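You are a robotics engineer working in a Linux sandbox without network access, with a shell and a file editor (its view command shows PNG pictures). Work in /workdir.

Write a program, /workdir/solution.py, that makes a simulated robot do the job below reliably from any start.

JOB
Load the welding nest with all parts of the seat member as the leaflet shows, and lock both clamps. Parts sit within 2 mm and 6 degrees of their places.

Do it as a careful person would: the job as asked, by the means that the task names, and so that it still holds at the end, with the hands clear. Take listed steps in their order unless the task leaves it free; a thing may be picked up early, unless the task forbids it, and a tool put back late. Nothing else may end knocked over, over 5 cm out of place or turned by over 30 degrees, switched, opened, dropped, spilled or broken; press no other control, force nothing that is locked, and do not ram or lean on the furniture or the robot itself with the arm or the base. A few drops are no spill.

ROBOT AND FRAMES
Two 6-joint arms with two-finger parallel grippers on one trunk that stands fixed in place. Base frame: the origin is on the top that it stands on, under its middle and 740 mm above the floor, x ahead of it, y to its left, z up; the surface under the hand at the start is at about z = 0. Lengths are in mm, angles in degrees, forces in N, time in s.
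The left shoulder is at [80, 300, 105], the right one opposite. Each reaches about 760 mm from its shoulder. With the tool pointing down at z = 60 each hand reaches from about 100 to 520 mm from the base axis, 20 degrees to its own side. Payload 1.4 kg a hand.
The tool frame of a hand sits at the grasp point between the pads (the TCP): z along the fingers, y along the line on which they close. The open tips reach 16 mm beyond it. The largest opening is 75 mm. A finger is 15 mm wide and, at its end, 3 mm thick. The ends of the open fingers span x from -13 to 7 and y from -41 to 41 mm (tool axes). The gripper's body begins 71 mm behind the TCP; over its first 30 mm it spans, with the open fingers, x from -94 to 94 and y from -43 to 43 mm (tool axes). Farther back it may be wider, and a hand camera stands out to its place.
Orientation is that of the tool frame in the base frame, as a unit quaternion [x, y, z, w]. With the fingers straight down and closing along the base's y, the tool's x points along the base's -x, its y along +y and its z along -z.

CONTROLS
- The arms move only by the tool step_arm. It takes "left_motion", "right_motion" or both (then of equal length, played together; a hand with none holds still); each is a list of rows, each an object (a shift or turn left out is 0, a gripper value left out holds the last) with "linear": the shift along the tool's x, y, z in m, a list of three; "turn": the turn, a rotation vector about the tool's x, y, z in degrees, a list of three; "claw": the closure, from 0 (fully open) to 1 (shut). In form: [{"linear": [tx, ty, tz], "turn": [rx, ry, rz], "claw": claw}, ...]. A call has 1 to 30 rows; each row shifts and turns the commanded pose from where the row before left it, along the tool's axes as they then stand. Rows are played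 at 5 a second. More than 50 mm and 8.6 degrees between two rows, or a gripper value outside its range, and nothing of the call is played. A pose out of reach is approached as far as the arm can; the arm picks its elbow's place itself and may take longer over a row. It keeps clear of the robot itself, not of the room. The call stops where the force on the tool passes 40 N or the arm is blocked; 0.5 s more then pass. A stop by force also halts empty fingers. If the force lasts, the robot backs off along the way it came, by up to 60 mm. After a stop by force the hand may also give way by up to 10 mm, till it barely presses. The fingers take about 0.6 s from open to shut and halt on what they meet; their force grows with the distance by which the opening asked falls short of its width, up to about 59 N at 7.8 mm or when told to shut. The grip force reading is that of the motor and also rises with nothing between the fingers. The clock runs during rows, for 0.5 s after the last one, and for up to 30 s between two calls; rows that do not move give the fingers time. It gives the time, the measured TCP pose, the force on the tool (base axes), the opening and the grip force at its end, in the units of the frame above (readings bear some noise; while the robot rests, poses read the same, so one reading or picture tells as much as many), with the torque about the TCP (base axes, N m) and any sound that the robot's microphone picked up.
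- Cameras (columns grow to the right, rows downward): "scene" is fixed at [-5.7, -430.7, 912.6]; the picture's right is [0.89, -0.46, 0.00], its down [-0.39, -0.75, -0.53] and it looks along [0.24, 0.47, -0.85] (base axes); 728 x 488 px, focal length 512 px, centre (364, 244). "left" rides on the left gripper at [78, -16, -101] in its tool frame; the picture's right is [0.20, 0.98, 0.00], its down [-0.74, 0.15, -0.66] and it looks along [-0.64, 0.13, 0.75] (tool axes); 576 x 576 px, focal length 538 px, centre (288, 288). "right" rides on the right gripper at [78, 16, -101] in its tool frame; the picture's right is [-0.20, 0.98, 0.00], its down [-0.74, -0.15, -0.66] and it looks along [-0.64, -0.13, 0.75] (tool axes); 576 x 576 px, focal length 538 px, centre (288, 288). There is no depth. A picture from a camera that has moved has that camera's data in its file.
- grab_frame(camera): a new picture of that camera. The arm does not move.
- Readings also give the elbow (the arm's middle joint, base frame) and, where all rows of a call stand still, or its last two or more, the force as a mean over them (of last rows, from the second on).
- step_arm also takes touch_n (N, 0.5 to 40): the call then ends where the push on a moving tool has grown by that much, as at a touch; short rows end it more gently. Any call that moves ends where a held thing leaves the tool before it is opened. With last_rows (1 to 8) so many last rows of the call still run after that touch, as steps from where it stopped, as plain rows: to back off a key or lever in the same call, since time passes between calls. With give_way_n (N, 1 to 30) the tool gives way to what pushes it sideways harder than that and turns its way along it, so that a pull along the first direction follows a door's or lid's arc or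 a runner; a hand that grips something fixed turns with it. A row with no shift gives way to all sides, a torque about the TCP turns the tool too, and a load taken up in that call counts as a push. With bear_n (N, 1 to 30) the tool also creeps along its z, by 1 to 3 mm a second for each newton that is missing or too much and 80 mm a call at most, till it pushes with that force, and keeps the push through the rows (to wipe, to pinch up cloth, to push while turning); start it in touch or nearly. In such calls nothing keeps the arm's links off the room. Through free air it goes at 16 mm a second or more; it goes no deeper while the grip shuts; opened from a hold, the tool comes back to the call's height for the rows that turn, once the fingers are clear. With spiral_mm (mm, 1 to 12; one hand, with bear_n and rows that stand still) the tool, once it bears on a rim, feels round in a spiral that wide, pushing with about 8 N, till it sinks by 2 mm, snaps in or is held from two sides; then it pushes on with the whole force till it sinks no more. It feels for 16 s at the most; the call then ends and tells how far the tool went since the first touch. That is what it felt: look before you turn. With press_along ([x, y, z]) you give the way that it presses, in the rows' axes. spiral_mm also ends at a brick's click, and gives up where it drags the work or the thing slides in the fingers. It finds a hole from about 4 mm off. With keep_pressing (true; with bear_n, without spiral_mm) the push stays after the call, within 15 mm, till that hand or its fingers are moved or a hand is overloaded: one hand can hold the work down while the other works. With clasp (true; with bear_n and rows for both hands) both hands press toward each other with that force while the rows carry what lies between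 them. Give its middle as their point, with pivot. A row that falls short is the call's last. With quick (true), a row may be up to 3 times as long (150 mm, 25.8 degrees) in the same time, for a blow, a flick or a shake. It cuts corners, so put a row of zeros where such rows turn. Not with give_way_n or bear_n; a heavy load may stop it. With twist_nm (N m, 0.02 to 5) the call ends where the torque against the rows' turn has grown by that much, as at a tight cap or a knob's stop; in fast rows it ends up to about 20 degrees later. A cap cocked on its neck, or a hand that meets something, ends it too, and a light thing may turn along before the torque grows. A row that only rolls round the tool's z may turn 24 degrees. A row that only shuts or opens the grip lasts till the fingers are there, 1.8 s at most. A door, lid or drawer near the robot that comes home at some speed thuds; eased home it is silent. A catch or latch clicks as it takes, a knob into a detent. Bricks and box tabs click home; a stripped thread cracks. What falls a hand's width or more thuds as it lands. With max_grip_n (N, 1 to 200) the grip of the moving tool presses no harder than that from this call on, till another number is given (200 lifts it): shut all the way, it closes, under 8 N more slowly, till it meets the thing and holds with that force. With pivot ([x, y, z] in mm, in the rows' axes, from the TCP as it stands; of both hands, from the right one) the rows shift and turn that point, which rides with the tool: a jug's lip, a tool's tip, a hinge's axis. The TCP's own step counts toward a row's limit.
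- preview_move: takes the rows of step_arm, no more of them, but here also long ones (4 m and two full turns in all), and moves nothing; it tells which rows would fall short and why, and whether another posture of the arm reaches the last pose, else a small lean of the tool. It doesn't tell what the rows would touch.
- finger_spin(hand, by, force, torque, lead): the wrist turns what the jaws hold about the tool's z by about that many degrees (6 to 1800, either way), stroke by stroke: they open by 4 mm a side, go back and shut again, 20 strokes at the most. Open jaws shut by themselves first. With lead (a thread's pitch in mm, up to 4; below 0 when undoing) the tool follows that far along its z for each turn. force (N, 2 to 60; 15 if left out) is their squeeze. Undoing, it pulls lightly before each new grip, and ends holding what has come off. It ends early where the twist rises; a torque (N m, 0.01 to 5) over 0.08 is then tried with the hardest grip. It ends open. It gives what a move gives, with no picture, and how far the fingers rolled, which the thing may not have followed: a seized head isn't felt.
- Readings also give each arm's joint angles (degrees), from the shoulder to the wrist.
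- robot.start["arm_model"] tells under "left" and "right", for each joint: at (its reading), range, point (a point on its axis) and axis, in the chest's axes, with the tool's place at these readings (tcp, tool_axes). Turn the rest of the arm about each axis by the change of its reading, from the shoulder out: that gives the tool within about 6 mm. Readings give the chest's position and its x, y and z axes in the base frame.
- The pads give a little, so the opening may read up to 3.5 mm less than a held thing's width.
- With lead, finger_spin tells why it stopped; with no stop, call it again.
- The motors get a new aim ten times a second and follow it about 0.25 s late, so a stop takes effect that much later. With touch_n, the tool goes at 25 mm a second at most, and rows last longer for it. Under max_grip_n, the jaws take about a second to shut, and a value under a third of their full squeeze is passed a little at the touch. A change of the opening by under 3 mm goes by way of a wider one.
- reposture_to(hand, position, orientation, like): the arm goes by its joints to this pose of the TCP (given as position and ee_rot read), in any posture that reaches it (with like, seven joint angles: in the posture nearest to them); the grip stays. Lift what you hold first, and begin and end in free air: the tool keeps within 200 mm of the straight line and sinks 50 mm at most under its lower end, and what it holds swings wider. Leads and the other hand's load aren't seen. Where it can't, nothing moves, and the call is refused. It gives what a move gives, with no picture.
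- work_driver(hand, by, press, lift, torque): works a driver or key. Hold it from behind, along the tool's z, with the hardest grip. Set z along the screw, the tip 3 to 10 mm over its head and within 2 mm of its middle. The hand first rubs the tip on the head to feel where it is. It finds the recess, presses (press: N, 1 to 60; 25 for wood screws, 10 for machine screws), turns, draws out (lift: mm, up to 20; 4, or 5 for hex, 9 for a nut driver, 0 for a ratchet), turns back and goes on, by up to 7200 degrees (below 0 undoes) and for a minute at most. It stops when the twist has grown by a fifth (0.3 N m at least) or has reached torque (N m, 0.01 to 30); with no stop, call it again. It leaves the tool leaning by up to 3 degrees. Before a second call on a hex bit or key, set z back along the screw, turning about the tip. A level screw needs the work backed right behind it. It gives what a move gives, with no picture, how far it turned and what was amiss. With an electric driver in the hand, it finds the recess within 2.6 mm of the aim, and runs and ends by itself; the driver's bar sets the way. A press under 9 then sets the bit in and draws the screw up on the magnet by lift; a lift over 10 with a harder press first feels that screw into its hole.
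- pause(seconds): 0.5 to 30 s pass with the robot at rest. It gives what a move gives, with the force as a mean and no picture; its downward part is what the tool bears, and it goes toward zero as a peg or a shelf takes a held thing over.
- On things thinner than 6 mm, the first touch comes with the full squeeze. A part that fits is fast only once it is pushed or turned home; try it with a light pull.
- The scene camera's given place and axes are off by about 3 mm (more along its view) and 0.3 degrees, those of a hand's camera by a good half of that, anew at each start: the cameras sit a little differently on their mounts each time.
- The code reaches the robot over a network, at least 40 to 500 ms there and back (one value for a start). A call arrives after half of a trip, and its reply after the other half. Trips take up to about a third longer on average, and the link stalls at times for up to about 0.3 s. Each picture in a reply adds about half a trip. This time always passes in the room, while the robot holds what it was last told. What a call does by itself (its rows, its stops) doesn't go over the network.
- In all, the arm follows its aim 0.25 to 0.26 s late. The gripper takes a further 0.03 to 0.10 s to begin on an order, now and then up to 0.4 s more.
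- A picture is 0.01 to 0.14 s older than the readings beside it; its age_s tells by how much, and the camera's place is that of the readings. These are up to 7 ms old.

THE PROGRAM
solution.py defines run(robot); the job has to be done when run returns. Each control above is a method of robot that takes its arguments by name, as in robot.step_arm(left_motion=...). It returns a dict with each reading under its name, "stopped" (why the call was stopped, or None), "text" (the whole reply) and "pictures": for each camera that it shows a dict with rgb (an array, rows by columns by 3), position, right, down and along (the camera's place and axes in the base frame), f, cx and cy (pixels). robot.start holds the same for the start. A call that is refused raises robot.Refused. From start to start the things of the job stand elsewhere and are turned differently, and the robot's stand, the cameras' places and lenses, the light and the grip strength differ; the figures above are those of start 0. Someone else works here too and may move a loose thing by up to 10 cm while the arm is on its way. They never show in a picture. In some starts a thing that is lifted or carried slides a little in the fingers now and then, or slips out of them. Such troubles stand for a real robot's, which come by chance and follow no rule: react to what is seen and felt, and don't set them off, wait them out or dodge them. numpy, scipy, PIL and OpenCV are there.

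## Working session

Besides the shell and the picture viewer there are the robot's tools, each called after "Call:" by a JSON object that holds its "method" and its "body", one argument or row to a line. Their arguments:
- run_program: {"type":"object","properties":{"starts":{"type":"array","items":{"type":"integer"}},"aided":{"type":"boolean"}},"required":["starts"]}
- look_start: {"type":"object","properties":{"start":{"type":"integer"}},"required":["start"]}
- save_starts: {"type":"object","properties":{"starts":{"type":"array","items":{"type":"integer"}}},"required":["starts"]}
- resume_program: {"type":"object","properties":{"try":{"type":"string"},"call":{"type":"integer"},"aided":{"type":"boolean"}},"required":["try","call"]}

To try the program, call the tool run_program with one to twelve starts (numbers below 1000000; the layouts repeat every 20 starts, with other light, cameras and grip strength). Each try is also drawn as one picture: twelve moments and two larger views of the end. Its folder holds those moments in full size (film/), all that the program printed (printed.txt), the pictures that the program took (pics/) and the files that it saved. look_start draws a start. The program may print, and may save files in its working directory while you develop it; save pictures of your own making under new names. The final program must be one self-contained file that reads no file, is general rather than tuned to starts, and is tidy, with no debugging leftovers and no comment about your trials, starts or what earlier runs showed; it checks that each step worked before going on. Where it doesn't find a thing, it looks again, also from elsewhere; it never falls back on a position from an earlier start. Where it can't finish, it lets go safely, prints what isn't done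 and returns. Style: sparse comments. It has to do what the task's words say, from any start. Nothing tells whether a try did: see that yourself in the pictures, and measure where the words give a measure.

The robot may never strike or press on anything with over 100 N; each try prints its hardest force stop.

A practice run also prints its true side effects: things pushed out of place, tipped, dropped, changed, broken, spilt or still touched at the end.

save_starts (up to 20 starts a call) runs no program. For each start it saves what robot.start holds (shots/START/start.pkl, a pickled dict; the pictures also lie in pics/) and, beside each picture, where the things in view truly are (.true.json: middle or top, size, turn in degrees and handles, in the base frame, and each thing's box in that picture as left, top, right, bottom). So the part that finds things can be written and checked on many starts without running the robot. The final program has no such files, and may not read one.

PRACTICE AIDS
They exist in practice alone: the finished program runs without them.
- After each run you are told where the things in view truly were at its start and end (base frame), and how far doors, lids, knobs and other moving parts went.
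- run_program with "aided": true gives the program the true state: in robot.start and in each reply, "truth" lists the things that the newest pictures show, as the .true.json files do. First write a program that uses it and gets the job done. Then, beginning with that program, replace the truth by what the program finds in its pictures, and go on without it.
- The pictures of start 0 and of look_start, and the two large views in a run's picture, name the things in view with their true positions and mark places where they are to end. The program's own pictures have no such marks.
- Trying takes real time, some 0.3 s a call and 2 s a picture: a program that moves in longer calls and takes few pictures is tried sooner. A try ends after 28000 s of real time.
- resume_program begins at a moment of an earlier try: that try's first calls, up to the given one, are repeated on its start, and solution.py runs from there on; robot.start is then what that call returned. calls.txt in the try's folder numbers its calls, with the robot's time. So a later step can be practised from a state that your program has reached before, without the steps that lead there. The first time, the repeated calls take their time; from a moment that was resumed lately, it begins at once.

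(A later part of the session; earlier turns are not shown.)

```bash
cd /workdir; cat src/h_cell.py src/g_room.py src/e_filter.py
```

```text
# ---------------------------------------------------------------- the bench

IN_HAND = np.array([1.2, 0.4, 1.8, 0.6, 2.5, 0.8])
PLAY = np.array([1.0, 1.0, 1.5, 0.7, 0.7, 1.5])


class Part(Thing):
    def __init__(self, estimate, kind):
        super().__init__(estimate, kind.body, None, np.zeros(6))
        self.kind, self.seat, self.score, self.failures = kind, None, 0.0, 0

    def put(self, pose, spread, parent=None):
        super().put(pose, np.multiply(spread, (1, 1, 1, 1, 1, self.kind is not TUBE)), parent)

    def overlaps(self, kind, pose):
        between = inv(self.pose()) @ pose
        return min(self.kind.hull.distance(apply(between, kind.core)).min(),
                   kind.hull.distance(apply(inv(between), self.kind.core)).min()) < 0


class Clamp(Thing):
    OPEN, SHUT = 98, -3

    def __init__(self, nest, name, y, colour):
        self.name, self.y, self.angle = name, y, self.OPEN
        super().__init__(nest.estimate, make_lever(colour), self.at(self.angle), np.zeros(6), nest)

    def at(self, angle):
        return frame(ry(angle), (72, self.y, 93))


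class Bench:
    """The arms, the cameras and what is known of the things. Doubt marks where unknown things may lie."""

    LOOKOUTS = ((-8, 22, 85), (15, -4, 85), (38, -38, 85))

    def __init__(self, robot):
        self.robot, self.estimate = robot, Estimate()
        self.arms = [Arm(robot, side, self.estimate) for side in ('left', 'right')]
        self.cameras = {arm.side: Thing(self.estimate, None, MOUNTS[arm.side], np.zeros(6), arm) for arm in self.arms}
        self.cameras['scene'] = Thing(self.estimate, None, View(robot.start['pictures']['scene']).pose,
                                      [3, 3, 10, 0.3, 0.3, 0.3])
        self.nest, self.leaflet = (Thing(self.estimate, body, None, np.zeros(6)) for body in (NEST, LEAFLET))
        self.clamps = [Clamp(self.nest, 'red clamp', 54, RED), Clamp(self.nest, 'orange clamp', -54, ORANGE)]
        self.parts, self.phantoms, self.failures, self.aligned = [], [], [], set()
        self.area, self.doubt = True, np.ones(GROUND.shape[:2], np.float32)
        self.dress_nest()

    def dress_nest(self, without=None):
        """Model the nest with its levers and the parts that sit in it."""
        self.nest.body = NEST
        for clamp in self.clamps:
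            if clamp is not without:
                self.nest.body = self.nest.body.joined(clamp.body, clamp.at(clamp.angle))
        for part in self.parts:
            if part.seat is not None and part is not without:
                self.nest.body = self.nest.body.joined(part.body, part.seat)

    def things(self, *without):
        apart = [part for part in self.parts if part.seat is None]
        return [thing for thing in [self.nest, self.leaflet, *apart] if thing.base is not None and thing not in without]

    def bodies(self, *without):
        return [(thing.body, thing.pose()) for thing in self.things(*without)]

    def loose(self, *kinds):
        return [part for part in self.parts if part.parent is None and part.kind in (kinds or KINDS)]

    def room(self, arm, *without, now=False):
        other = self.other(arm)
        q = other.q if now else self.parking(other)
        clouds = [thing.cloud() for thing in self.things(arm.held, other.held, *without)]
        clouds += [capsule_cloud(*capsule) for capsule in [*TRUNK, other.column(), *other.links(q)]]
        return Room(arm, [*clouds, arm.plate(), other.plate(), apply(other.pose(q), make_hand(75, other.sign).cloud[::5])])

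    def other(self, arm):
        return self.arms[arm is self.arms[0]]

    def parking(self, arm):
        return np.r_[arm.sign * 100, PARKED]

    def park(self, arm):
        if np.abs(arm.q - self.parking(arm)).max() > 6:
            self.travel(arm, self.parking(arm))

    def travel(self, arm, goal, opening=75):
        if goal is None:
            raise Trouble('out of reach')
        if arm.width > opening + 3:
            arm.open_to(opening)
        hand = make_hand(round(arm.width), arm.sign)
        if arm.held:
            hand = hand.joined(arm.held.kind.hull, arm.held.local())
        arm.follow(self.room(arm, now=True).route(goal, hand), 28 if arm.held else 40)

    def look(self, name):
        camera = self.cameras[name]
        view = View(self.robot.grab_frame(camera=name)['pictures'][name])
        if camera.parent:
            camera.parent.reckon(view.pose @ inv(MOUNTS[name]))
        view.camera, view.pose = camera, camera.pose()
        for capsule in TRUNK:
            view.cover(capsule_cloud(*capsule))
        for arm in self.arms:
            own = arm.side == name
            hand = make_fingers(round(arm.width)) if own else make_hand(round(arm.width), arm.sign)
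            for solid in hand.solids:
                view.cover(apply(arm.pose(), solid.points), 5)
            if own:
                view.blind[500:] = True
            for a, b, radius in [] if own else arm.links():
                view.cover(capsule_cloud(a, b, radius + 8))
            view.cover(capsule_cloud(*arm.column()))
            view.cover(arm.plate())
        return view

    def observe(self, view, thing, least=0.5, **search):
        return self.estimate.observe(view, view.camera, thing, self.bodies(thing), least, **search)

    def find_fingers(self, arm):
        """Measure how the hand's camera sits on its mount."""
        view = View(self.robot.grab_frame(camera=arm.side)['pictures'][arm.side], MOUNTS[arm.side])
        view.blind[400:] = True
        fit = locate(view, make_fingers(round(arm.width)), np.eye(4), [1.5, 1.5, 1.5, 0.1, 0.1, 0.1])
        self.cameras[arm.side].base = inv(fit.pose) @ MOUNTS[arm.side]

    def in_sight(self, view, thing):
        outline = Outline(view, thing.body, thing.pose(), self.bodies(thing))
        return len(outline), len(outline) / outline.possible

    def see_nest(self, view):
        return self.in_sight(view, self.nest)[0] > 60 and self.observe(view, self.nest, 0.42).score >= 0.42

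    def admit(self, view, thing, fit):
        if fit.score > 0.55:
            thing.put(frame(rz(yaw_of(fit.pose)), fit.pose[:3, 3] * (1, 1, 0)), on_table(12, 3))
            self.observe(view, thing, 0.42, start=fit.pose)

    def forget(self, part):
        self.parts.remove(part)
        self.doubt += self.area * 3 * np.exp(-(norm(GROUND - part.pose()[:3, 3] * (1, 1, 0), 2) / 120) ** 2)

    def review(self, view):
        """Check the things on the table against a view, and take in new ones."""
        close = view.camera.parent is not None
        if self.nest.base is None:
            self.admit(view, self.nest, Chart(view, []).nest(self.nest.body))
            if self.nest.base is None:
                return
            self.area = norm(GROUND - self.nest.pose()[:3, 3], 2) < 600
        else:
            self.see_nest(view)
        if self.leaflet.base is None and not close:
            self.admit(view, self.leaflet, Chart(view, self.bodies()).leaflet())
        for part in sorted(self.loose(), key=lambda part: -part.kind.mass):
            count, share = self.in_sight(view, part)
            if (share > 0.35 or count > 120) and norm(part.pose()[:3, 3] - view.pose[:3, 3]) < 2.3 * view.pose[2, 3]:
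                score = self.observe(view, part).score
                if score > 0.5:
                    part.score = score
                elif share > 0.7 or count > 120:
                    self.forget(part)
                    self.phantoms += [part] * close
        chart = Chart(view, self.bodies(*self.loose()), self.area)
        for kind, fit in chart.parts():
            rivals = [part for part in self.loose() if part.overlaps(kind, fit.pose)]
            known = any(p.kind is kind and kind.apart(p.pose(), fit.pose) < 12 for p in rivals + self.phantoms * (not close))
            if not known and all(fit.score > part.score + 0.03 for part in rivals):
                self.parts = [part for part in self.parts if part not in rivals] + [Part(self.estimate, kind)]
                self.parts[-1].score = fit.score
                self.admit(view, self.parts[-1], fit)
        self.doubt *= self.area & (chart.materials != TABLE)

    def best_lookout(self, arms, points, weights):
        """The arm and posture from which a hand's camera sees the most of these points, and which it sees."""
        options, fixed = [], self.bodies(*self.loose())
        view = View(self.robot.start['pictures']['left'])
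        for arm, swing, posture, lean in itertools.product(arms, range(-135, 136, 15), self.LOOKOUTS, (0, -25, 25)):
            q = np.r_[swing, posture, lean, 0]
            view.pose = arm.pose(q) @ MOUNTS[arm.side]
            pixels = view.project(points)
            seen = (np.abs(pixels - (288, 130)) < (255, 100)).all(1) | (np.abs(pixels - 288) < (110, 200)).all(1)
            seen[seen] = view.cast(pixels[seen], fixed)[0] > (points[seen] - view.pose[:3, 3]) @ view.pose[:3, 2] - 10
            clear = seen * np.interp(norm(points - view.pose[:3, 3], 1) / view.pose[2, 3], (1.9, 2.2, 4), (1, 0.1, 0))
            options.append((clear @ weights, arm, q, clear))
        for gain, arm, q, clear in sorted(options, key=lambda option: -option[0]):
            if min(self.room(arm).clearance(q, make_hand(75, arm.sign))) > 35:
                return arm, q, clear
        raise Trouble('no place to look from')

    def look_from(self, arm, q):
        self.park(self.other(arm))
        self.travel(arm, q)
        arm.open_to(75)
        return self.look(arm.side)

    def align(self, arm):
        """Before an arm's first work, learn its errors from views of the nest."""
        points = self.nest.cloud()[::10]
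        weights = np.ones(len(points))
        for _ in range(3):
            if arm in self.aligned:
                break
            _, q, clear = self.best_lookout([arm], points, weights)
            weights *= 1 - 0.9 * clear
            if self.see_nest(self.look_from(arm, q)):
                self.aligned.add(arm)

    def search(self, done, looks):
        """Look over the table, and then from wherever the most doubt can be cleared, until done."""
        self.review(self.look('scene'))
        for count in range(looks):
            if done():
                break
            doubt = cv2.blur(self.doubt, (10, 10))[5::10, 5::10]
            arm, q, clear = self.best_lookout(self.arms, GROUND[5::10, 5::10][doubt > 0.05], doubt[doubt > 0.05])
            if clear @ doubt[doubt > 0.05] < 25 / looks:
                break
            if self.nest.base is not None:
                self.align(arm)
            left = np.ones_like(doubt)
            left[doubt > 0.05] -= 0.85 * clear
            self.doubt *= np.kron(left, np.ones((10, 10)))
            self.review(self.look_from(arm, q))
            if not done() and count % 3 == 0:
                self.review(self.look('scene'))
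# ---------------------------------------------------------------- keeping clear

class Room:
    """The points that one arm has to keep clear of."""

    POSTURES = ((-10, -11, 79), (-16, 14, 78), (-33, 30, 84), (-38, 0, 84), (14, -32, 80), (8, -12, 82), (-5, -35, 84))

    def __init__(self, arm, clouds):
        self.arm, self.cloud = arm, np.vstack(clouds)
        self.tall = self.cloud[self.cloud[:, 2] > 95]
        self.cloud = np.vstack([self.cloud, capsule_cloud(*arm.column())])

    def clearance(self, q, hand):
        """How far the hand is from things, and how far above the table."""
        T, links = self.arm.pose(q), self.arm.links(q)
        corners = apply(T, hand.points)
        near = self.cloud[((self.cloud > corners.min(0) - 60) & (self.cloud < corners.max(0) + 60)).all(1)]
        gaps = [hand.distance(apply(inv(T), near)), off_segment(corners, *links[0][:2]) - 35]
        gaps += [off_segment(self.tall, a, b) - radius for a, b, radius in links]
        return np.concatenate(gaps).min(initial=60), corners[:, 2].min()

    def effort(self, exact, rough, hand):
        """How awkward it is to work at the exact poses, coming from the rough one."""
        if any(self.arm.joints(T, -4, 0) is None for T in exact):
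            return math.inf
        qs, gaps = [], []
        for T in [*exact, nudge(exact[-1], gap(exact[-1], rough) / 2), rough]:
            qs.append(self.arm.joints(T, 2.5, 1) if len(qs) < len(exact) else self.arm.joints_near(T, 1))
            if qs[-1] is None or np.abs(qs[-1] - qs[0]).max() > 70:
                return math.inf
            room, height = self.clearance(qs[-1], hand)
            if room < -3 or height < 0.5:
                return math.inf
            gaps.append(room)
        stretch = max(0, -50 - min(q[2] for q in qs))
        tightness = np.interp(min(gaps), (-3, 0, 3, 8, 15, 30), (220, 110, 50, 16, 4, 0))
        return 30 / min(map(self.arm.leeway, qs[:len(exact)])) + tightness + stretch / 8

    def passable(self, a, b, hand, ends, margin):
        length = np.abs(b - a) @ (9, 9, 9, 6, 5, 3)
        s = 0
        while s < length:
            q = a + (b - a) * s / length
            need = min(margin, *(gap_there - 2 + margin * np.abs(q - end).max() / 30 for end, gap_there in ends))
            spare = min(self.clearance(q, hand)) - need
            if spare < 0:
                return False
            s += 20 + 1.5 * spare
        return True

    def route(self, goal, hand):
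        start = self.arm.q
        ends = [(q, min(self.clearance(q, hand))) for q in (start, goal)]
        nodes = [start, goal]
        for q, lift in itertools.product((start, goal), (40, 90, 150)):
            T = self.arm.pose(q)
            nodes += [self.arm.joints_near(X, 1) for X in (shift(0, 0, lift) @ T, T @ shift(0, 0, -lift))]
        swings, rolls = (start[0], (start[0] + goal[0]) / 2, goal[0]), (start[5], goal[5])
        nodes += [np.r_[swing, posture, 0, roll] for swing in swings for posture in self.POSTURES for roll in rolls]
        nodes = np.array([q for q in nodes if q is not None])
        for margin in (28, 16, 6, 0):
            lengths, checked = norm((nodes[:, None] - nodes) * (1.5, 1.5, 1.5, 1, 1, 0.5), 2) + 8, set()
            while (before := dijkstra(lengths, indices=0, return_predecessors=True)[1])[1] >= 0:
                path = [1]
                while path[0]:
                    path.insert(0, before[path[0]])
                for a, b in sorted(set(zip(path, path[1:])) - checked):
                    if not self.passable(nodes[a], nodes[b], hand, ends, margin):
                        lengths[a, b] = lengths[b, a] = 0
                        break
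                    checked.add((a, b))
                else:
                    return list(nodes[path[1:]])
        raise Trouble('no free way')
# ---------------------------------------------------------------- what is where

class Estimate:
    """One Kalman filter over the errors of arms and cameras and the poses of things."""

    def __init__(self):
        self.mean, self.covariance = np.zeros(0), np.zeros((0, 0))

    def add(self, spread):
        index = len(self.mean) + np.arange(len(spread))
        self.mean = np.r_[self.mean, np.zeros(len(spread))]
        self.covariance = block_diag(self.covariance, np.diag(np.square(spread)))
        return index

    def fade(self, index, spread, keep=0.0):
        self.mean[index] *= keep
        self.covariance[index] *= keep
        self.covariance[:, index] *= keep
        self.covariance[index, index] += (1 - keep ** 2) * np.square(spread)

    def observe(self, view, camera, thing, others, least, **search):
        """Look for a thing where it should be; a fit that scores at least so much updates the filter."""
        seen = inv(camera.pose()) @ thing.pose()
        H = np.zeros((6, len(self.mean)))
        for k in set(camera.states()) ^ set(thing.states()):
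            self.mean[k] += 0.01
            H[:, k] = 100 * gap(seen, inv(camera.pose()) @ thing.pose())
            self.mean[k] -= 0.01
        size, sight = norm(thing.body.high - thing.body.low), inv(seen)[:3, 3]
        blur = 0.15 + norm(sight) / 1500
        noise = blur ** 2 * block_diag(np.eye(3) + np.outer(sight, sight) * (2 / size) ** 2, np.eye(3) * (120 / size) ** 2)
        prior = H @ self.covariance @ H.T + noise
        view.pose = camera.pose()
        fit = locate(view, thing.body, thing.pose(), prior, others, **search)
        if fit.score >= least:
            gain = self.covariance @ H.T @ np.linalg.inv(prior)
            posterior = np.linalg.inv(np.linalg.inv(prior) + fit.information)
            self.mean += gain @ gap(thing.pose(), fit.pose)
            self.covariance -= gain @ (prior - posterior) @ gain.T
            self.covariance = (self.covariance + self.covariance.T) / 2
            view.pose = camera.pose()
        return fit


class Thing:
    """Something whose pose, on the table or on its parent, the filter follows."""

    def __init__(self, estimate, body, pose, spread, parent=None):
        self.estimate, self.body, self.index = estimate, body, estimate.add(spread)
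        self.base, self.parent = pose, parent

    def put(self, pose, spread, parent=None):
        self.base, self.parent = pose, parent
        self.estimate.fade(self.index, spread)

    def loosen(self, spread):
        self.estimate.covariance[self.index, self.index] += np.square(spread)

    def states(self):
        return [*self.index, *(self.parent.states() if self.parent else ())]

    def local(self):
        return nudge(self.base, self.estimate.mean[self.index])

    def pose(self):
        return self.parent.pose() @ self.local() if self.parent else self.local()

    def cloud(self):
        return apply(self.pose(), self.body.cloud)
```

```bash
cd /workdir; cat src/a_geom.py src/b_models.py
```

```text
"""Load the seat member into the welding nest and lock both clamps.

Lengths are in mm and angles in degrees; poses are 4 x 4 matrices.
"""
import contextlib
import copy
import functools
import itertools
import math

import cv2
import numpy as np
from scipy import ndimage
from scipy.linalg import block_diag
from scipy.sparse.csgraph import dijkstra
from scipy.spatial import ConvexHull, cKDTree
from scipy.spatial.transform import Rotation

cv2.setNumThreads(1)


# ---------------------------------------------------------------- geometry

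def rx(a):
    c, s = math.cos(math.radians(a)), math.sin(math.radians(a))
    return np.array([[1, 0, 0], [0, c, -s], [0, s, c]])


def ry(a):
    c, s = math.cos(math.radians(a)), math.sin(math.radians(a))
    return np.array([[c, 0, s], [0, 1, 0], [-s, 0, c]])


def rz(a):
    c, s = math.cos(math.radians(a)), math.sin(math.radians(a))
    return np.array([[c, -s, 0], [s, c, 0], [0, 0, 1]])


def rot(v):
    return Rotation.from_rotvec(np.radians(v)).as_matrix()


def rotvec(R):
    return np.degrees(Rotation.from_matrix(R).as_rotvec())


def frame(R=None, p=(0, 0, 0)):
    T = np.eye(4)
    if R is not None:
        T[:3, :3] = R
    T[:3, 3] = p
    return T


def shift(x, y, z):
    return frame(p=(x, y, z))


def inv(T):
    return frame(T[:3, :3].T, -T[:3, :3].T @ T[:3, 3])


def apply(T, points):
    return np.asarray(points, float) @ T[:3, :3].T + T[:3, 3]


def nudge(T, d):
    return T @ frame(rot(d[3:]), d[:3])


def gap(A, B):
    """The shift and turn, in A's axes, that take A to B."""
    D = inv(A) @ B
    return np.r_[D[:3, 3], rotvec(D[:3, :3])]


def yaw_of(T):
    return math.degrees(math.atan2(T[1, 0], T[0, 0]))


def wrap(a, period=360):
    return (a + period / 2) % period - period / 2


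def norm(v, axis=None):
    return np.linalg.norm(v, axis=axis)


def least(options):
    return min(options, key=lambda option: option[0])


def unit(v):
    return v / (np.linalg.norm(v, axis=-1, keepdims=True) + 1e-12)


def off_segment(points, a, b):
    t = np.clip((points - a) @ (b - a) / ((b - a) @ (b - a)), 0, 1)
    return norm(points - a - t[:, None] * (b - a), 1)


def box(x, y, z, bevel=0):
    corners = np.array(list(itertools.product(x, y, z)), float)
    inward = bevel * np.sign(corners.mean(0) - corners)
    return np.vstack([corners + inward * (1 - axis) for axis in np.eye(3)]) if bevel else corners


def turned(profile, x=0, y=0, sides=16):
    a = np.arange(sides) * 2 * np.pi / sides
    return np.vstack([np.c_[x + r * np.cos(a), y + r * np.sin(a), np.full(sides, z)] for r, z in profile])


class Solid:
    """A convex piece with its face planes and edges (both ends, both faces' normals)."""

    def __init__(self, points, material):
        points = np.asarray(points, float)
        hull = ConvexHull(points)
        self.points, self.material = points[hull.vertices], material
        self.planes = hull.equations[np.unique(hull.equations.round(4), axis=0, return_index=True)[1]]
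        self.edges = []
        for face, (corners, others) in enumerate(zip(hull.simplices, hull.neighbors)):
            for k, other in enumerate(others):
                n1, n2 = hull.equations[face, :3], hull.equations[other, :3]
                if other > face and n1 @ n2 < 0.9999:
                    self.edges.append((points[corners[k - 1]], points[corners[k - 2]], n1, n2))


class Body:
    """Convex solids, and round holes given as (centre, normal, radius). Long edges count less in a fit."""

    def __init__(self, solids, holes=(), crease=55, long_edge=500):
        self.solids, self.long_edge = solids, long_edge
        shared = {}
        for solid in solids:
            for p, q, *normals in solid.edges:
                shared.setdefault(tuple(sorted([tuple(p.round(3)), tuple(q.round(3))])), []).extend(normals)
        edges = []
        for (p, q), normals in shared.items():
            outer = [n for n in normals if all(n @ m > -0.9999 for m in normals)]
            if len(outer) >= 2 and outer[0] @ outer[1] < 0.9999:
                edges.append(np.r_[p, q, outer[0], outer[1], outer[0] @ outer[1] < math.cos(math.radians(crease))])
        for centre, normal, radius in holes:
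            side = unit(np.cross(normal, (1, 2, 3)))
            a = np.linspace(0, 2 * np.pi, 25)[:, None]
            ring = centre + radius * (np.cos(a) * side + np.sin(a) * np.cross(normal, side))
            edges += [np.r_[p, q, normal, normal, 1] for p, q in zip(ring, ring[1:])]
        self.edges = np.array(edges)
        self.points = np.vstack([s.points for s in solids])
        self.low, self.high = self.points.min(0), self.points.max(0)
        dots = np.vstack([np.linspace(e[:3], e[3:6], 2 + int(norm(e[3:6] - e[:3]) / 7)) for e in self.edges])
        self.cloud = dots[np.unique(np.rint(dots / 3), axis=0, return_index=True)[1]]

    def distance(self, points):
        """A lower bound of each point's distance from the body; negative inside."""
        return np.min([(points @ s.planes[:, :3].T + s.planes[:, 3]).max(1) for s in self.solids], 0)

    def joined(self, other, T):
        both = copy.copy(self)
        e = other.edges
        moved = np.c_[apply(T, e[:, :3]), apply(T, e[:, 3:6]), e[:, 6:9] @ T[:3, :3].T, e[:, 9:12] @ T[:3, :3].T, e[:, 12]]
        both.solids = self.solids + [Solid(apply(T, s.points), s.material) for s in other.solids]
        both.edges = np.vstack([self.edges, moved])
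        both.points = np.vstack([self.points, apply(T, other.points)])
        both.cloud = np.vstack([self.cloud, apply(T, other.cloud)])
        return both
# ---------------------------------------------------------------- models

TABLE, STEEL, BLUE, COPPER, IRON, YELLOW, RED, ORANGE, BLACK, UNSEEN = range(10)
TINTS = np.array([(-0.032, -0.012), (-0.004, -0.003), (-0.09, 0.16), (0.17, -0.19), (-0.006, -0.015),
                  (0.07, -0.28), (0.38, -0.17), (0.27, -0.34), (0, 0)])
SHEET = np.isin(np.arange(9), (STEEL, YELLOW))
OPPONENT = np.array([(0.33, 1.2, -0.6), (0.34, -1.2, -0.6), (0.33, 0, 1.2)], np.float32)

MOUNTS = {'left': frame(rot((-34.36, -27.96, 74.71)), (77.5, -16.2, -101.3)),
          'right': frame(rot((-29.48, -36.25, 96.85)), (77.5, 16.2, -102.3))}
# Sections of a finger: z, front, back, inner face, outer face.
FINGER = ((14.6, 5.7, -6.3, 0, 2.9), (-14.3, 7.5, -31, 0.7, 6.5), (-52, 8.9, -57, 2.8, 20.8), (-71, 14, -60, 2.8, 24))


@functools.lru_cache(None)
def make_fingers(width):
    rings = [[(f, i, z), (b, i, z), (b, i + 1, z), (f, o, z)] for z, f, b, i, o in FINGER]
    return Body([Solid((np.array(a + b) + (0, width / 2, 0)) * (1, side, 1), BLACK)
                 for side in (1, -1) for a, b in zip(rings, rings[1:])])


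def make_nest():
    solids = [Solid(box((-69.1, 109.3), (-135, 135), (0.6, 12), 1.8), BLUE)]
    for s in (-1, 1):
        solids += [Solid(box((-45.4, 45.4), (45.1 * s, 62.8 * s), (10, 29.7), 1.7), COPPER),
                   Solid(box((-45.4, 45.4), (91.1 * s, 108.9 * s), (10, 29.7), 1.7), IRON),
                   Solid(box((58, 95.5), (34.4 * s, 73.6 * s), (10, 69.8), 1.5), IRON)]
        solids += [Solid(turned([(7.3, 12), (7.3, 13.4)], x, 123.8 * s), IRON) for x in (-58.7, 98.5)]
        solids += [Solid([(x, 54 * s + k * y, z) for y in (6.8, 10.3)
                          for x, z in ((58.5, 69), (94, 69), (63, 102), (82, 102))], IRON) for k in (-1, 1)]
    for y in PINS:
        solids += [Solid(turned([(5, 20), (5, 76), (1.6, PIN_TOP)], 0, y), IRON),
                   Solid(turned([(9.1, 12), (9.1, 28.2)], 0, y), IRON)]
    return Body(solids)


def make_lever(colour):
    return Body([Solid(box((-81.5, 6), (-5.6, 5.6), (-5.5, 4.5), 1), IRON),
                 Solid(turned([(6.9, -23), (6.9, -16)], -72), BLACK),
                 Solid(turned([(3, -16), (3.5, 14)], -72, sides=8), IRON),
                 Solid(box((-5.7, 5.7), (-4.5, 4.5), (0, 43)), IRON),
                 Solid(turned([(9, 40.6), (9, 81.4), (6.7, 86.2), (2.7, 88.5)]), colour)])


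def pressed(length, half, level, walls, holes):
    """A sheet with its web at that level, bent down or up into walls given as (y, z, inner y, inner z)."""
    s = -1 if level else 1
    bend = [(half - 3, level, half - 3.1, level + 1.7 * s), (half - 0.9, level + 0.9 * s, half - 3, level + 1.72 * s),
            (half, level + 3 * s, half - 2.3, level + 3 * s)]
    rings = [[(x, side * y, z) for x in (-length / 2, length / 2) for y, z in (section[:2], section[2:])]
             for side in (-1, 1) for section in (bend + walls)[::side]]
    return Body([Solid(a + b, STEEL) for a, b in zip(rings, rings[1:])],
                [((x, 0, level or 1.7), UP, 5.5) for x in holes], 80, 10)


def make_bracket():
    a = np.radians([0, 30, 60, 90])
    tab = [(17.8, 0.2), *zip(11 + 6.8 * np.cos(a), 23 + 6.8 * np.sin(a))]
    return Body([Solid(box((-39.6, 46), (-17.8, 17.8), (0.3, 1.8)), STEEL),
                 Solid([(x, s * y, z) for x in (45.9, 47.9) for s in (-1, 1) for y, z in tab], STEEL)],
                [((-26, 0, 1.8), UP, 5.5), ((26, 0, 1.8), UP, 5.5),
                 ((47.9, 0, 18.3), (1, 0, 0), 5), ((45.9, 0, 18.3), (-1, 0, 0), 5)], 40, 30)


class Kind:
    """A sort of part. It looks the same after a turn by period. The fingers shut to width round the
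    point hold, with their tips at the height tips; the pins enter its holes at the height entry."""

    def __init__(self, name, body, mass, period, holes, entry, width, hold, tips, seats):
        self.name, self.body, self.mass, self.period, self.width = name, body, mass, period, width
        self.holes = np.array([(x, 0, entry) for x in holes], float)
        self.hold, self.tips = hold, tips
        self.seats = [frame(rz(yaw), (0, y, z)) for y, z, yaw in seats]
        self.rise = PIN_TOP - entry - seats[0][1]
        self.turns = [frame(rz(a)) for a in range(0, 360, period)]
        self.lying = [frame(rz(a)) for a in range(0, period, 15)]
        self.hull = Body([Solid(box(*zip(body.low, body.high)), STEEL)])
        self.core = np.linspace((body.low[0] + 9, 0, 5), (body.high[0] - 9, 0, 5), 15)
        self.material, self.reach = body.solids[0].material, body.high[0]

    def apart(self, A, B):
        """About how far the part's ends lie apart in two poses."""
        return min(norm(d[:3]) + math.radians(norm(d[3:])) * self.reach for d in (gap(A @ turn, B) for turn in self.turns))


UP = (0, 0, 1)
PINS, PIN_TOP = (-80, -28, 28, 80), 88.3
NEST = make_nest()
LEAFLET = Body([Solid([(x, y + d, z) for x in (-210, 210) for d in (0, 2) for y, z in ((-96.5, 1), (52, 263))], STEEL),
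                Solid(box((-210, 210), (-95, 96.5), (0, 1.5)), STEEL)])
CHANNEL = Kind('narrow channel', pressed(220, 22.2, 0, [(22.2, 17.8, 19.9, 17.8)], PINS),
               0.26, 180, PINS, 0, 44, (0, 0, 11), 3.5, [(0, 30, 90)])
TUBE = Kind('crush tube', Body([Solid(turned([(9, 0), (9, 31.8)], sides=24), STEEL)], [((0, 0, 31.8), UP, 5.5)]),
            0.04, 15, (0,), 0, 18, (0, 0, 23), 14, [(-80, 32, 0), (80, 32, 0)])
STIFFENER = Kind('short stiffener', pressed(88, 17.1, 31.7, [(17.1, 0, 14.8, 0)], (-28, 28)),
                 0.13, 180, (-28, 28), 30, 34, (0, 0, 24), 17, [(0, 32, 90)])
PRESSING = Kind('flanged pressing', pressed(220, 25.1, 35.8, [(25.1, 2.1, 22.8, 0.4), (42.8, 2.1, 42.8, 0.4)], PINS),
                0.5, 180, PINS, 34, 50, (0, 0, 24), 12, [(0, 30, 90)])
BRACKET = Kind('seat bracket', make_bracket(),
               0.06, 360, (-26, 26), 0, 36, (47, 0, 14), 4, [(-54, 66, -90), (54, 66, 90)])
NUT = Kind('yellow weld nut', Body([Solid(turned([(10.9, 0.3), (10.9, 9.6)], sides=6), YELLOW)], [((0, 0, 9.6), UP, 5.3)]),
           0.02, 60, (0,), 0, 19, (0, 0, 6), 2, [(y, 68, 0) for y in (-80, 80, -28, 28)])
KINDS = (CHANNEL, TUBE, STIFFENER, PRESSING, BRACKET, NUT)

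TRUNK = [((0, 0, -10), (0, 0, 35), 57), ((0, 0, 50), (-125, 0, 460), 32), ((-125, 0, 460), (-130, 0, 640), 32),
         ((-130, 0, 640), (-70, 0, 630), 78)]


@functools.lru_cache(None)
def make_hand(width, sign):
    """Fingers, their carriages and backs, rail, motor, and the camera on its boom."""
    pieces = [box((-92, 14), (s * (width / 2 + 3), s * (width / 2 + 30)), (-71, -59)) for s in (-1, 1)]
    pieces += [[(x, s * (width / 2 + y), z) for x, z in ((-5, 9), (-13, 9), (-38, -14), (-73, -59), (-40, -59)) for y in (0, 3)]
               for s in (-1, 1)]
    pieces += [box((-94, 2), (-44, 44), (-82, -70)), turned([(43, -200), (43, -80)], -47, sides=8),
               np.vstack([box((68, 100), (-33 * sign, 0), (-125, -93)), box((-10, 0), (-14, 14), (-137, -110))])]
    return Body(make_fingers(width).solids + [Solid(piece, BLACK) for piece in pieces])


def capsule_cloud(a, b, radius):
    ball = unit(np.array([p for p in itertools.product((-1, 0, 1), repeat=3) if any(p)], float))
    return (np.linspace(a, b, 2 + int(norm(np.subtract(b, a)) / 35))[:, None] + radius * ball).reshape(-1, 3)
```

```bash
cd /workdir; cat src/c_vision.py src/d_chart.py
```

```text
# ---------------------------------------------------------------- fitting models to pictures

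def chroma(rgb):
    rgb = np.asarray(rgb, np.float32)
    r, g, b = rgb[..., 0], rgb[..., 1], rgb[..., 2]
    return np.stack([r - g, b - (r + g) / 2], -1) / (r + g + b + 20)[..., None]


class View:
    """A picture with its camera; blind marks the pixels where something is in the way."""

    def __init__(self, picture, pose=None):
        self.rgb = np.asarray(picture['rgb'], np.float32)
        self.height, self.width = self.rgb.shape[:2]
        self.f, self.centre = picture['f'], np.array([picture['cx'], picture['cy']]) - 0.5
        axes = Rotation.from_matrix(np.c_[picture['right'], picture['down'], picture['along']])
        self.pose = frame(axes.as_matrix(), picture['position']) if pose is None else pose
        self.blind = np.zeros((self.height, self.width), bool)
        self.cache = {}

    def project(self, points):
        local = (points - self.pose[:3, 3]) @ self.pose[:3, :3]
        return self.f * local[..., :2] / np.maximum(local[..., 2:], 1) + self.centre

    def rays(self, pixels):
        flat = (np.asarray(pixels, float) - self.centre) / self.f
        return flat @ self.pose[:3, :2].T + self.pose[:3, 2]

    def on_plane(self, pixels, z):
        rays = self.rays(pixels)
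        return self.pose[:3, 3] + rays * (z - self.pose[2, 3]) / np.minimum(rays[..., 2:], -1e-3)

    def shows(self, pixels, border=4):
        u, v = np.rint(pixels).astype(int).T
        inside = (u >= border) & (v >= border) & (u < self.width - border) & (v < self.height - border)
        return inside & ~self.blind[v.clip(0, self.height - 1), u.clip(0, self.width - 1)]

    def cover(self, points, grow=0):
        """Mark what lies behind the hull of these points as unseen."""
        points = points[(points - self.pose[:3, 3]) @ self.pose[:3, 2] > 10]
        if len(points) > 2:
            hull = cv2.convexHull(np.rint(self.project(points)).astype(np.int32))
            cv2.fillConvexPoly(self.blind.view(np.uint8), hull, 1)
            cv2.polylines(self.blind.view(np.uint8), [hull], True, 1, 2 * grow + 1)

    def cast(self, pixels, bodies):
        """Depth and material of the first thing on each pixel's ray."""
        depth, material = np.full(len(pixels), 1e5), np.full(len(pixels), TABLE)
        rays = self.rays(pixels)
        u, v = pixels.T

        def covered(points):
            outline = self.project(points)
            (u0, v0), (u1, v1) = outline.min(0), outline.max(0)
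            return np.flatnonzero((u >= u0) & (u <= u1) & (v >= v0) & (v <= v1))

        for body, T in bodies:
            if not len(covered(apply(T, body.points))):
                continue
            eye, local = apply(inv(T), self.pose[:3, 3]), rays @ T[:3, :3]
            for solid in body.solids:
                near = covered(apply(T, solid.points))
                if not len(near):
                    continue
                slope = local[near] @ solid.planes[:, :3].T + 1e-12
                t = -(solid.planes[:, :3] @ eye + solid.planes[:, 3]) / slope
                enter, leave = np.where(slope < 0, t, 0).max(1), np.where(slope > 0, t, 1e6).min(1)
                hit = (enter < leave) & (enter < depth[near]) & (leave > 0)
                depth[near[hit]], material[near[hit]] = enter[hit], solid.material
        return depth, material

    def slopes(self, blur):
        """Steps of brightness and of the two chroma channels along columns and rows."""
        if blur not in self.cache:
            soft = cv2.GaussianBlur(self.rgb, (0, 0), blur)
            layers = np.dstack([np.log(soft.sum(2) + 40), chroma(soft)])
            gain = 2.5 * math.hypot(blur, 1.0) / 8
            both = [cv2.Sobel(layers, cv2.CV_32F, k, 1 - k, scale=gain) for k in (1, 0)]
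            self.cache[blur] = np.dstack(both) * ~self.blind[..., None]
        return self.cache[blur]


class Outline:
    """Points on the edges of a body that a view should show, with the colour step across each."""

    def __init__(self, view, body, T, others=(), spacing=5.0):
        self.view = view
        eye = apply(inv(T), view.pose[:3, 3])
        e = body.edges
        front = [((eye - e[:, :3]) * e[:, k:k + 3]).sum(1) > 0 for k in (6, 9)]
        e = e[(front[0] != front[1]) | (front[0] & (e[:, 12] > 0))]
        a, along = e[:, :3], e[:, 3:6] - e[:, :3]
        sight = a + along / 2 - eye
        length = np.minimum(view.f * norm(np.cross(along, sight), 1) / (sight ** 2).sum(1), 900)
        length *= np.minimum(1, body.long_edge / norm(along, 1)) ** 0.7
        ends = np.cumsum(length)
        marks = np.arange(spacing / 2, ends[-1], spacing)
        which = np.searchsorted(ends, marks)
        points = a[which] + along[which] * (1 - (ends[which] - marks) / length[which])[:, None]
        ahead = points + 0.1 * unit(along[which])
        pixels = view.project(apply(T, points))
        depth = (apply(T, points) - view.pose[:3, 3]) @ view.pose[:3, 2]
        keep = view.cast(pixels, [(body, T)])[0] > depth - 0.7
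        self.possible = max(1, keep.sum())
        keep &= view.shows(pixels) & (depth > 30)
        keep[keep] = view.cast(pixels[keep], others)[0] > depth[keep] - 3
        points, ahead, pixels, depth = points[keep], ahead[keep], pixels[keep], depth[keep]
        normals = unit(view.project(apply(T, ahead)) - pixels)[:, ::-1] * (1, -1)
        beside = np.vstack([pixels + 1.5 * normals, pixels - 1.5 * normals])
        beyond, materials = (x.reshape(2, -1) for x in view.cast(beside, [(body, T), *others]))
        keep = (beyond.min(0) > depth - 25) & ((materials[0] != materials[1]) | SHEET[materials[0]])
        self.points, self.ahead, self.normals = points[keep], ahead[keep], normals[keep]
        self.materials = materials[:, keep]
        self.step = TINTS[self.materials[0]] - TINTS[self.materials[1]]
        size = norm(self.step, 1)
        self.probe = (self.step / np.maximum(size, 0.03)[:, None] ** 2).astype(np.float32)
        glossy = body.solids[0].material == YELLOW
        self.coloured = np.interp(size, [0, 0.02, 0.06, 0.1], [0, 0.35, 0.35, 0.65 if glossy else 0.9]).astype(np.float32)

    def __len__(self):
        return len(self.points)

    def evidence(self, slopes, normals, pick=slice(None)):
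        """How much the slopes (..., points, 6) look like each point's edge, from -1 to 1."""
        across = slopes[..., :3] * normals[:, :1] + slopes[..., 3:] * normals[:, 1:]
        along = slopes[..., 0] * normals[:, 1] - slopes[..., 3] * normals[:, 0]
        bright = np.maximum(np.abs(across[..., 0]) - np.abs(along), 0) ** 2
        tint = np.clip(1.6 * (across[..., 1] * self.probe[pick, 0] + across[..., 2] * self.probe[pick, 1]), -1, 1)
        return (1 - self.coloured[pick]) * bright / (bright + 0.005) + self.coloured[pick] * tint

    def scores(self, T, moves, blur, most=160):
        view = self.view
        pick = np.linspace(0, len(self) - 1, min(most, len(self))).astype(int)
        M = inv(view.pose) @ T
        turns = (M[:3, :3] @ rot(moves[:, 3:])).astype(np.float32)
        local = turns @ self.points[pick].T.astype(np.float32) + apply(M, moves[:, :3]).astype(np.float32)[..., None]
        scale = np.float32(view.f) / np.maximum(local[:, 2], 1)
        u = (local[:, 0] * scale + np.float32(view.centre[0] + 0.5)).astype(int).clip(0, view.width - 1)
        v = (local[:, 1] * scale + np.float32(view.centre[1] + 0.5)).astype(int).clip(0, view.height - 1)
        slopes = view.slopes(blur).reshape(-1, 6).take(v * view.width + u, 0)
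        return self.evidence(slopes, self.normals[pick].astype(np.float32), pick).mean(1)

    def match(self, T, reach):
        """Edges near each point: their offsets and weights, and how a nudge of T moves the point."""
        view = self.view
        pixels = view.project(apply(T, self.points))
        normals = unit(view.project(apply(T, self.ahead)) - pixels)[:, ::-1] * (1, -1)
        steps = np.arange(-reach, reach + 0.1, 0.5)
        grid = (pixels + steps[:, None, None] * normals).astype(np.float32)
        worth = self.evidence(cv2.remap(view.slopes(1.0), grid, None, cv2.INTER_LINEAR), normals)
        if 'soft' not in view.cache:
            view.cache['soft'] = cv2.GaussianBlur(view.rgb, (0, 0), 0.7) @ OPPONENT
        side = (1.5 * normals[:, ::-1] * (1, -1)).astype(np.float32)
        profile = sum(cv2.remap(view.cache['soft'], grid + k * side, None, cv2.INTER_CUBIC,
                                borderMode=cv2.BORDER_REPLICATE) for k in (-1, 0, 1))
        change = ndimage.gaussian_filter1d(profile, 1.0, 0, order=1, mode='nearest') ** 2
        strength = np.sqrt(change[..., 0] * (1 - self.coloured) ** 2 + change[..., 1:].sum(2))
        before, here, after = strength[:-2], strength[1:-1], strength[2:]
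        peak = (here > before) & (here >= after)
        offsets = steps[1:-1, None] + 0.25 * peak * (after - before) / np.maximum(2 * here - before - after, 1e-6)
        weights = peak * np.maximum(worth[1:-1], 0) ** 2 * np.sqrt(here / (strength.max(0) + 1e-6))
        moved = [view.project(apply(nudge(T, d), self.points)) for d in 0.01 * np.eye(6)]
        return offsets, weights, 100 * ((np.array(moved) - pixels) * normals).sum(2).T


class Fit:
    def __init__(self, pose, score=0.0, share=0.0, count=0, information=np.zeros((6, 6))):
        self.pose, self.score, self.share, self.count, self.information = pose, score, share, count, information


def nearest_edges(offsets, weights, expected, spread):
    odds = weights * np.exp(-0.5 * ((offsets - expected) / spread) ** 2)
    total = odds.sum(0) + 1e-9
    return (odds * offsets).sum(0) / total, total / (total + 0.08)


def polish(view, body, T, centre, stiffness, others=(), spacing=4.0):
    """Pull a nearly right pose onto the edges, against a spring that ties it to centre."""
    for spreads in ((2.5, 2.0, 1.5, 1.2), (1.2, 0.9, 0.7, 0.7, 0.7)):
        outline = Outline(view, body, T, others, spacing)
        if len(outline) < 8:
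            return Fit(T)
        offsets, weights, J = outline.match(T, 3 * math.ceil(spreads[0]))
        d, away = np.zeros(6), gap(centre, T)
        for spread in spreads:
            target, trust = nearest_edges(offsets, weights, J @ d, spread)
            weighted = J.T * trust / (0.7 ** 2 * max(1, trust.sum() / 60))
            information = weighted @ J
            d = np.linalg.solve(information + stiffness, weighted @ target - stiffness @ away)
        T = nudge(T, d)
    score = outline.scores(T, np.zeros((1, 6)), 1.0, 2000)[0]
    return Fit(T, math.sqrt(max(score, 0) * trust.mean()), len(outline) / outline.possible, len(outline), information)


def locate(view, body, T, spread, others=(), spacing=4.0, tries=1500, keep=3, start=None):
    """Find a body near pose T; spread is the covariance of T, or six standard deviations."""
    spread = np.asarray(spread, float)
    covariance = (np.diag(spread ** 2) if spread.ndim == 1 else spread) + 1e-6 * np.eye(6)
    root, stiffness = np.linalg.cholesky(covariance), np.linalg.inv(covariance)
    if start is not None:
        return polish(view, body, start, T, stiffness, others, spacing)
    outline = Outline(view, body, T, others, spacing)
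    if len(outline) < 8:
        return Fit(T)
    pixels = view.project(apply(T, outline.points))
    flow = np.array([(view.project(apply(nudge(T, 0.01 * d), outline.points)) - pixels).ravel() for d in root.T]) * 100
    gains, ways = np.linalg.eigh(flow @ flow.T / len(outline))
    random = np.random.default_rng(0)
    draws = random.normal(size=(tries, 6)) * random.uniform(0.3, 1.6, (tries, 1))
    size = norm(pixels.std(0))
    for blur in [b for b in (5.0, 2.5) if b < min(math.sqrt(gains[-1]), size / 4)] + [1.0]:
        jitter = ways * np.minimum(0.6, 1.2 * blur / np.sqrt(np.abs(gains) + 1e-9))
        for _ in range(2):
            value = outline.scores(T, draws @ root.T, blur) - 0.002 * (draws ** 2).sum(1)
            best = distinct(draws[np.argsort(-value)[:200]], ways * np.sqrt(np.abs(gains)), 1.5 * blur, 12)
            draws = np.vstack([best, np.repeat(best, 30, 0) + random.normal(size=(30 * len(best), 6)) @ jitter.T])
    starts = distinct(best, ways * np.sqrt(np.abs(gains)), 3.0, keep)
    fits = [polish(view, body, nudge(T, root @ s), T, stiffness, others, spacing) for s in starts]
    return max(fits, key=lambda f: f.score - 0.002 * gap(T, f.pose) @ stiffness @ gap(T, f.pose))


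def distinct(draws, metric, apart, most):
    places, free, kept = draws @ metric, np.ones(len(draws), bool), []
    while free.any() and len(kept) < most:
        kept.append(free.argmax())
        free &= norm(places - places[kept[-1]], 1) > apart
    return draws[kept]
# ---------------------------------------------------------------- finding things on the table

CELL, CORNER = 2, np.array([-100, -900])
GROUND = np.dstack(np.mgrid[CORNER[0]:800:CELL, CORNER[1]:900:CELL, 0:1]).astype(np.float32)


def on_table(place, turn):
    return np.array([place, place, 0.2, 0.1, 0.1, turn])


def blobs(mask, thickness):
    """The cells of each patch that is at least so thick, the largest first."""
    solid = cv2.morphologyEx(mask.astype(np.uint8), cv2.MORPH_OPEN, np.ones((thickness, thickness)))
    count, labels = cv2.connectedComponents(solid)
    cells = np.argwhere(solid)
    return sorted((cells[labels[solid > 0] == k] for k in range(1, count)), key=len, reverse=True)


def classify(rgb, seen):
    """The material in each cell. Steel is less green than the table, or darker where it mirrors the table."""
    greenest = np.argsort(chroma(rgb[seen])[:, 0])
    table = np.median(rgb[seen][greenest[len(greenest) // 6:len(greenest) // 2]], 0)
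    red, blue = np.moveaxis(chroma(rgb * table.mean() / table), 2, 0)
    plain = (seen & (np.abs(red) < 0.012) & (np.abs(blue) < 0.03)).astype(np.float32)
    red, light = (layer - cv2.blur(layer * plain, (51, 51)) / (cv2.blur(plain, (51, 51)) + 0.01)
                  for layer in (red, np.log((rgb.sum(2) + 10) / (table.sum() + 10))))
    steel = np.maximum(red / 0.009, 0) ** 2 + (light / 0.22) ** 2 > 1
    return np.select([~seen, blue > 0.05, red > 0.15, blue < -0.06, np.abs(red - 0.02) > 0.05, steel],
                     [UNSEEN, BLUE, RED, YELLOW, BLACK, STEEL], TABLE)


class Chart:
    """A view laid flat on the table, with the material in each cell that no known thing hides."""

    def __init__(self, view, known, area=True):
        self.view, self.known, self.eye = view, list(known), view.pose[:3, 3].copy()
        masked = copy.copy(view)
        masked.blind = view.blind.copy()
        for body, T in known:
            for solid in body.solids:
                masked.cover(apply(T, solid.points), round(2000 / self.eye[2]))
        pixels = view.project(GROUND).astype(np.float32)
        seen = cv2.remap((~masked.blind).view(np.uint8), pixels, None, cv2.INTER_NEAREST) > 0
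        seen &= area & (GROUND[..., 0] > -38) & (norm(GROUND - self.eye, 2) < 2.3 * self.eye[2])
        soft = cv2.remap(cv2.GaussianBlur(view.rgb, (0, 0), 1.3), pixels, None, cv2.INTER_LINEAR,
                         borderMode=cv2.BORDER_REPLICATE)
        self.materials = classify(soft, seen) if seen.sum() > 1000 else np.full(seen.shape, UNSEEN)

    def outlines(self, body, T):
        for points in [s.points for s in body.solids] if len(body.solids) < 3 else [body.points]:
            points = apply(T, points)
            flat = self.eye[:2] + (points - self.eye)[:, :2] * self.eye[2] / np.maximum(self.eye[2] - points[:, 2:], 20)
            yield cv2.convexHull(np.rint((flat - CORNER) / CELL).astype(np.int32))[:, 0]

    def shadow(self, body, T, grow=0):
        """The cells that a body hides."""
        mask = np.zeros(self.materials.shape, np.uint8)
        for outline in self.outlines(body, T):
            cv2.fillConvexPoly(mask, outline[:, ::-1].copy(), 1)
            cv2.polylines(mask, [outline[:, ::-1].copy()], True, 1, 2 * grow + 1)
        return mask > 0

    def above(self, cells, z):
        """Where on the table something of twice this height stands that hides these cells."""
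        flat = CORNER + CELL * cells.mean(0)
        return shift(*flat + (self.eye[:2] - flat) * z / self.eye[2], 0)

    def slide(self, body, T, worth, cells):
        """Shift a body to where it hides the most worth near these cells: that sum, its mean and the pose."""
        outlines = list(self.outlines(body, T))
        low = np.vstack(outlines).min(0)
        size = np.vstack(outlines).max(0) - low + 1
        stamp = np.zeros(size, np.float32)
        for outline in outlines:
            cv2.fillConvexPoly(stamp, (outline - low)[:, ::-1].copy(), 1)
        first, last = np.maximum(cells.min(0) - size // 2 - 2, 0), cells.max(0) + size // 2 + 3
        window = worth[first[0]:last[0], first[1]:last[1]]
        if (window.shape < size).any() or stamp.sum() > 4 * len(cells):
            return 0, 0, T
        _, gain, _, place = cv2.minMaxLoc(cv2.matchTemplate(window, stamp, cv2.TM_CCORR))
        return gain, gain / stamp.sum(), shift(*CELL * (first + place[::-1] - low), 0) @ T

    def likeness(self, kind, T):
        """The share of a part that is in sight, and how well its colour and the table round it show there."""
        inside = self.shadow(kind.body, T)
        within, around = self.materials[inside], self.materials[self.shadow(kind.body, T, 4) & ~inside]
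        shown = (within != UNSEEN).sum() + 1
        return shown / (len(within) + 1), (within == kind.material).sum() / shown - (around == kind.material).sum() / (len(around) + 1)

    def explain(self, cells, material):
        """The part that best explains a patch, as its kind and fit; or None."""
        worth = np.select([self.materials == material, self.materials == TABLE], [1, -1], -0.15).astype(np.float32)
        guesses = [(*self.slide(kind.body, self.above(cells, kind.body.high[2] / 2) @ pose, worth, cells), kind)
                   for kind in KINDS if kind.material == material for pose in kind.lying]
        guesses = sorted((guess for guess in guesses if guess[1] > 0.25), key=lambda guess: -guess[0])
        best, tried = (0, None), []
        for gain, _, T, kind in guesses:
            if gain ** 0.7 * 0.9 < best[0] or len(tried) == 8:
                break
            if any(kind is other and kind.apart(T, pose) < 12 + kind.reach / 5 for other, pose in tried):
                continue
            tried.append((kind, T))
            fit = locate(self.view, kind.body, T, [4, 4, 2, 1, 1, 4 + 200 / kind.reach], self.known, 3.0, 500, 2)
            share, likeness = self.likeness(kind, fit.pose)
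            if fit.score > 0.6 and share > 0.55 and likeness > 0.4:
                value = max(worth[self.shadow(kind.body, fit.pose)].sum(), 0) ** 0.7 * fit.score
                best = max(best, (value, (kind, fit)), key=lambda option: option[0])
        return best[1]

    def parts(self):
        found = []
        for material in (YELLOW, STEEL):
            untried = np.ones(self.materials.shape, bool)
            while True:
                patches = blobs((self.materials == material) & untried, 3)
                if not patches or len(patches[0]) < 35:
                    break
                find = self.explain(patches[0], material)
                if find:
                    found.append(find)
                    self.known.append((find[0].body, find[1].pose))
                    self.materials[self.shadow(*self.known[-1], 2)] = UNSEEN
                else:
                    untried[tuple(patches[0].T)] = False
        return found

    def turn_about(self, body, T, spread, yaws):
        fits = [locate(self.view, body, T @ frame(rz(yaw)), [spread, spread, 3, 0.5, 0.5, 9], self.known) for yaw in yaws]
        return max(fits, key=lambda fit: fit.score * min(1, 2 * fit.share))

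    def nest(self, body):
        blue = blobs(self.materials == BLUE, 5)
        if not blue:
            return Fit(None)
        cells = np.vstack([c for c in blue if norm(c.mean(0) - blue[0].mean(0)) < 250 / CELL])
        return self.turn_about(body, self.above(cells, 12) @ shift(-15, 0, 0), 20, range(0, 360, 30))

    def leaflet(self):
        bright = cv2.blur(self.view.rgb.min(2), (5, 5)) * ~self.view.blind
        paper = blobs(bright > 0.85 * np.percentile(bright, 97), 5)
        if not paper:
            return Fit(None)
        x, y, _ = self.view.on_plane(paper[0].mean(0)[::-1], 132)
        return self.turn_about(LEAFLET, shift(x + 22, y, 0), 30, range(-135, -44, 15))
```

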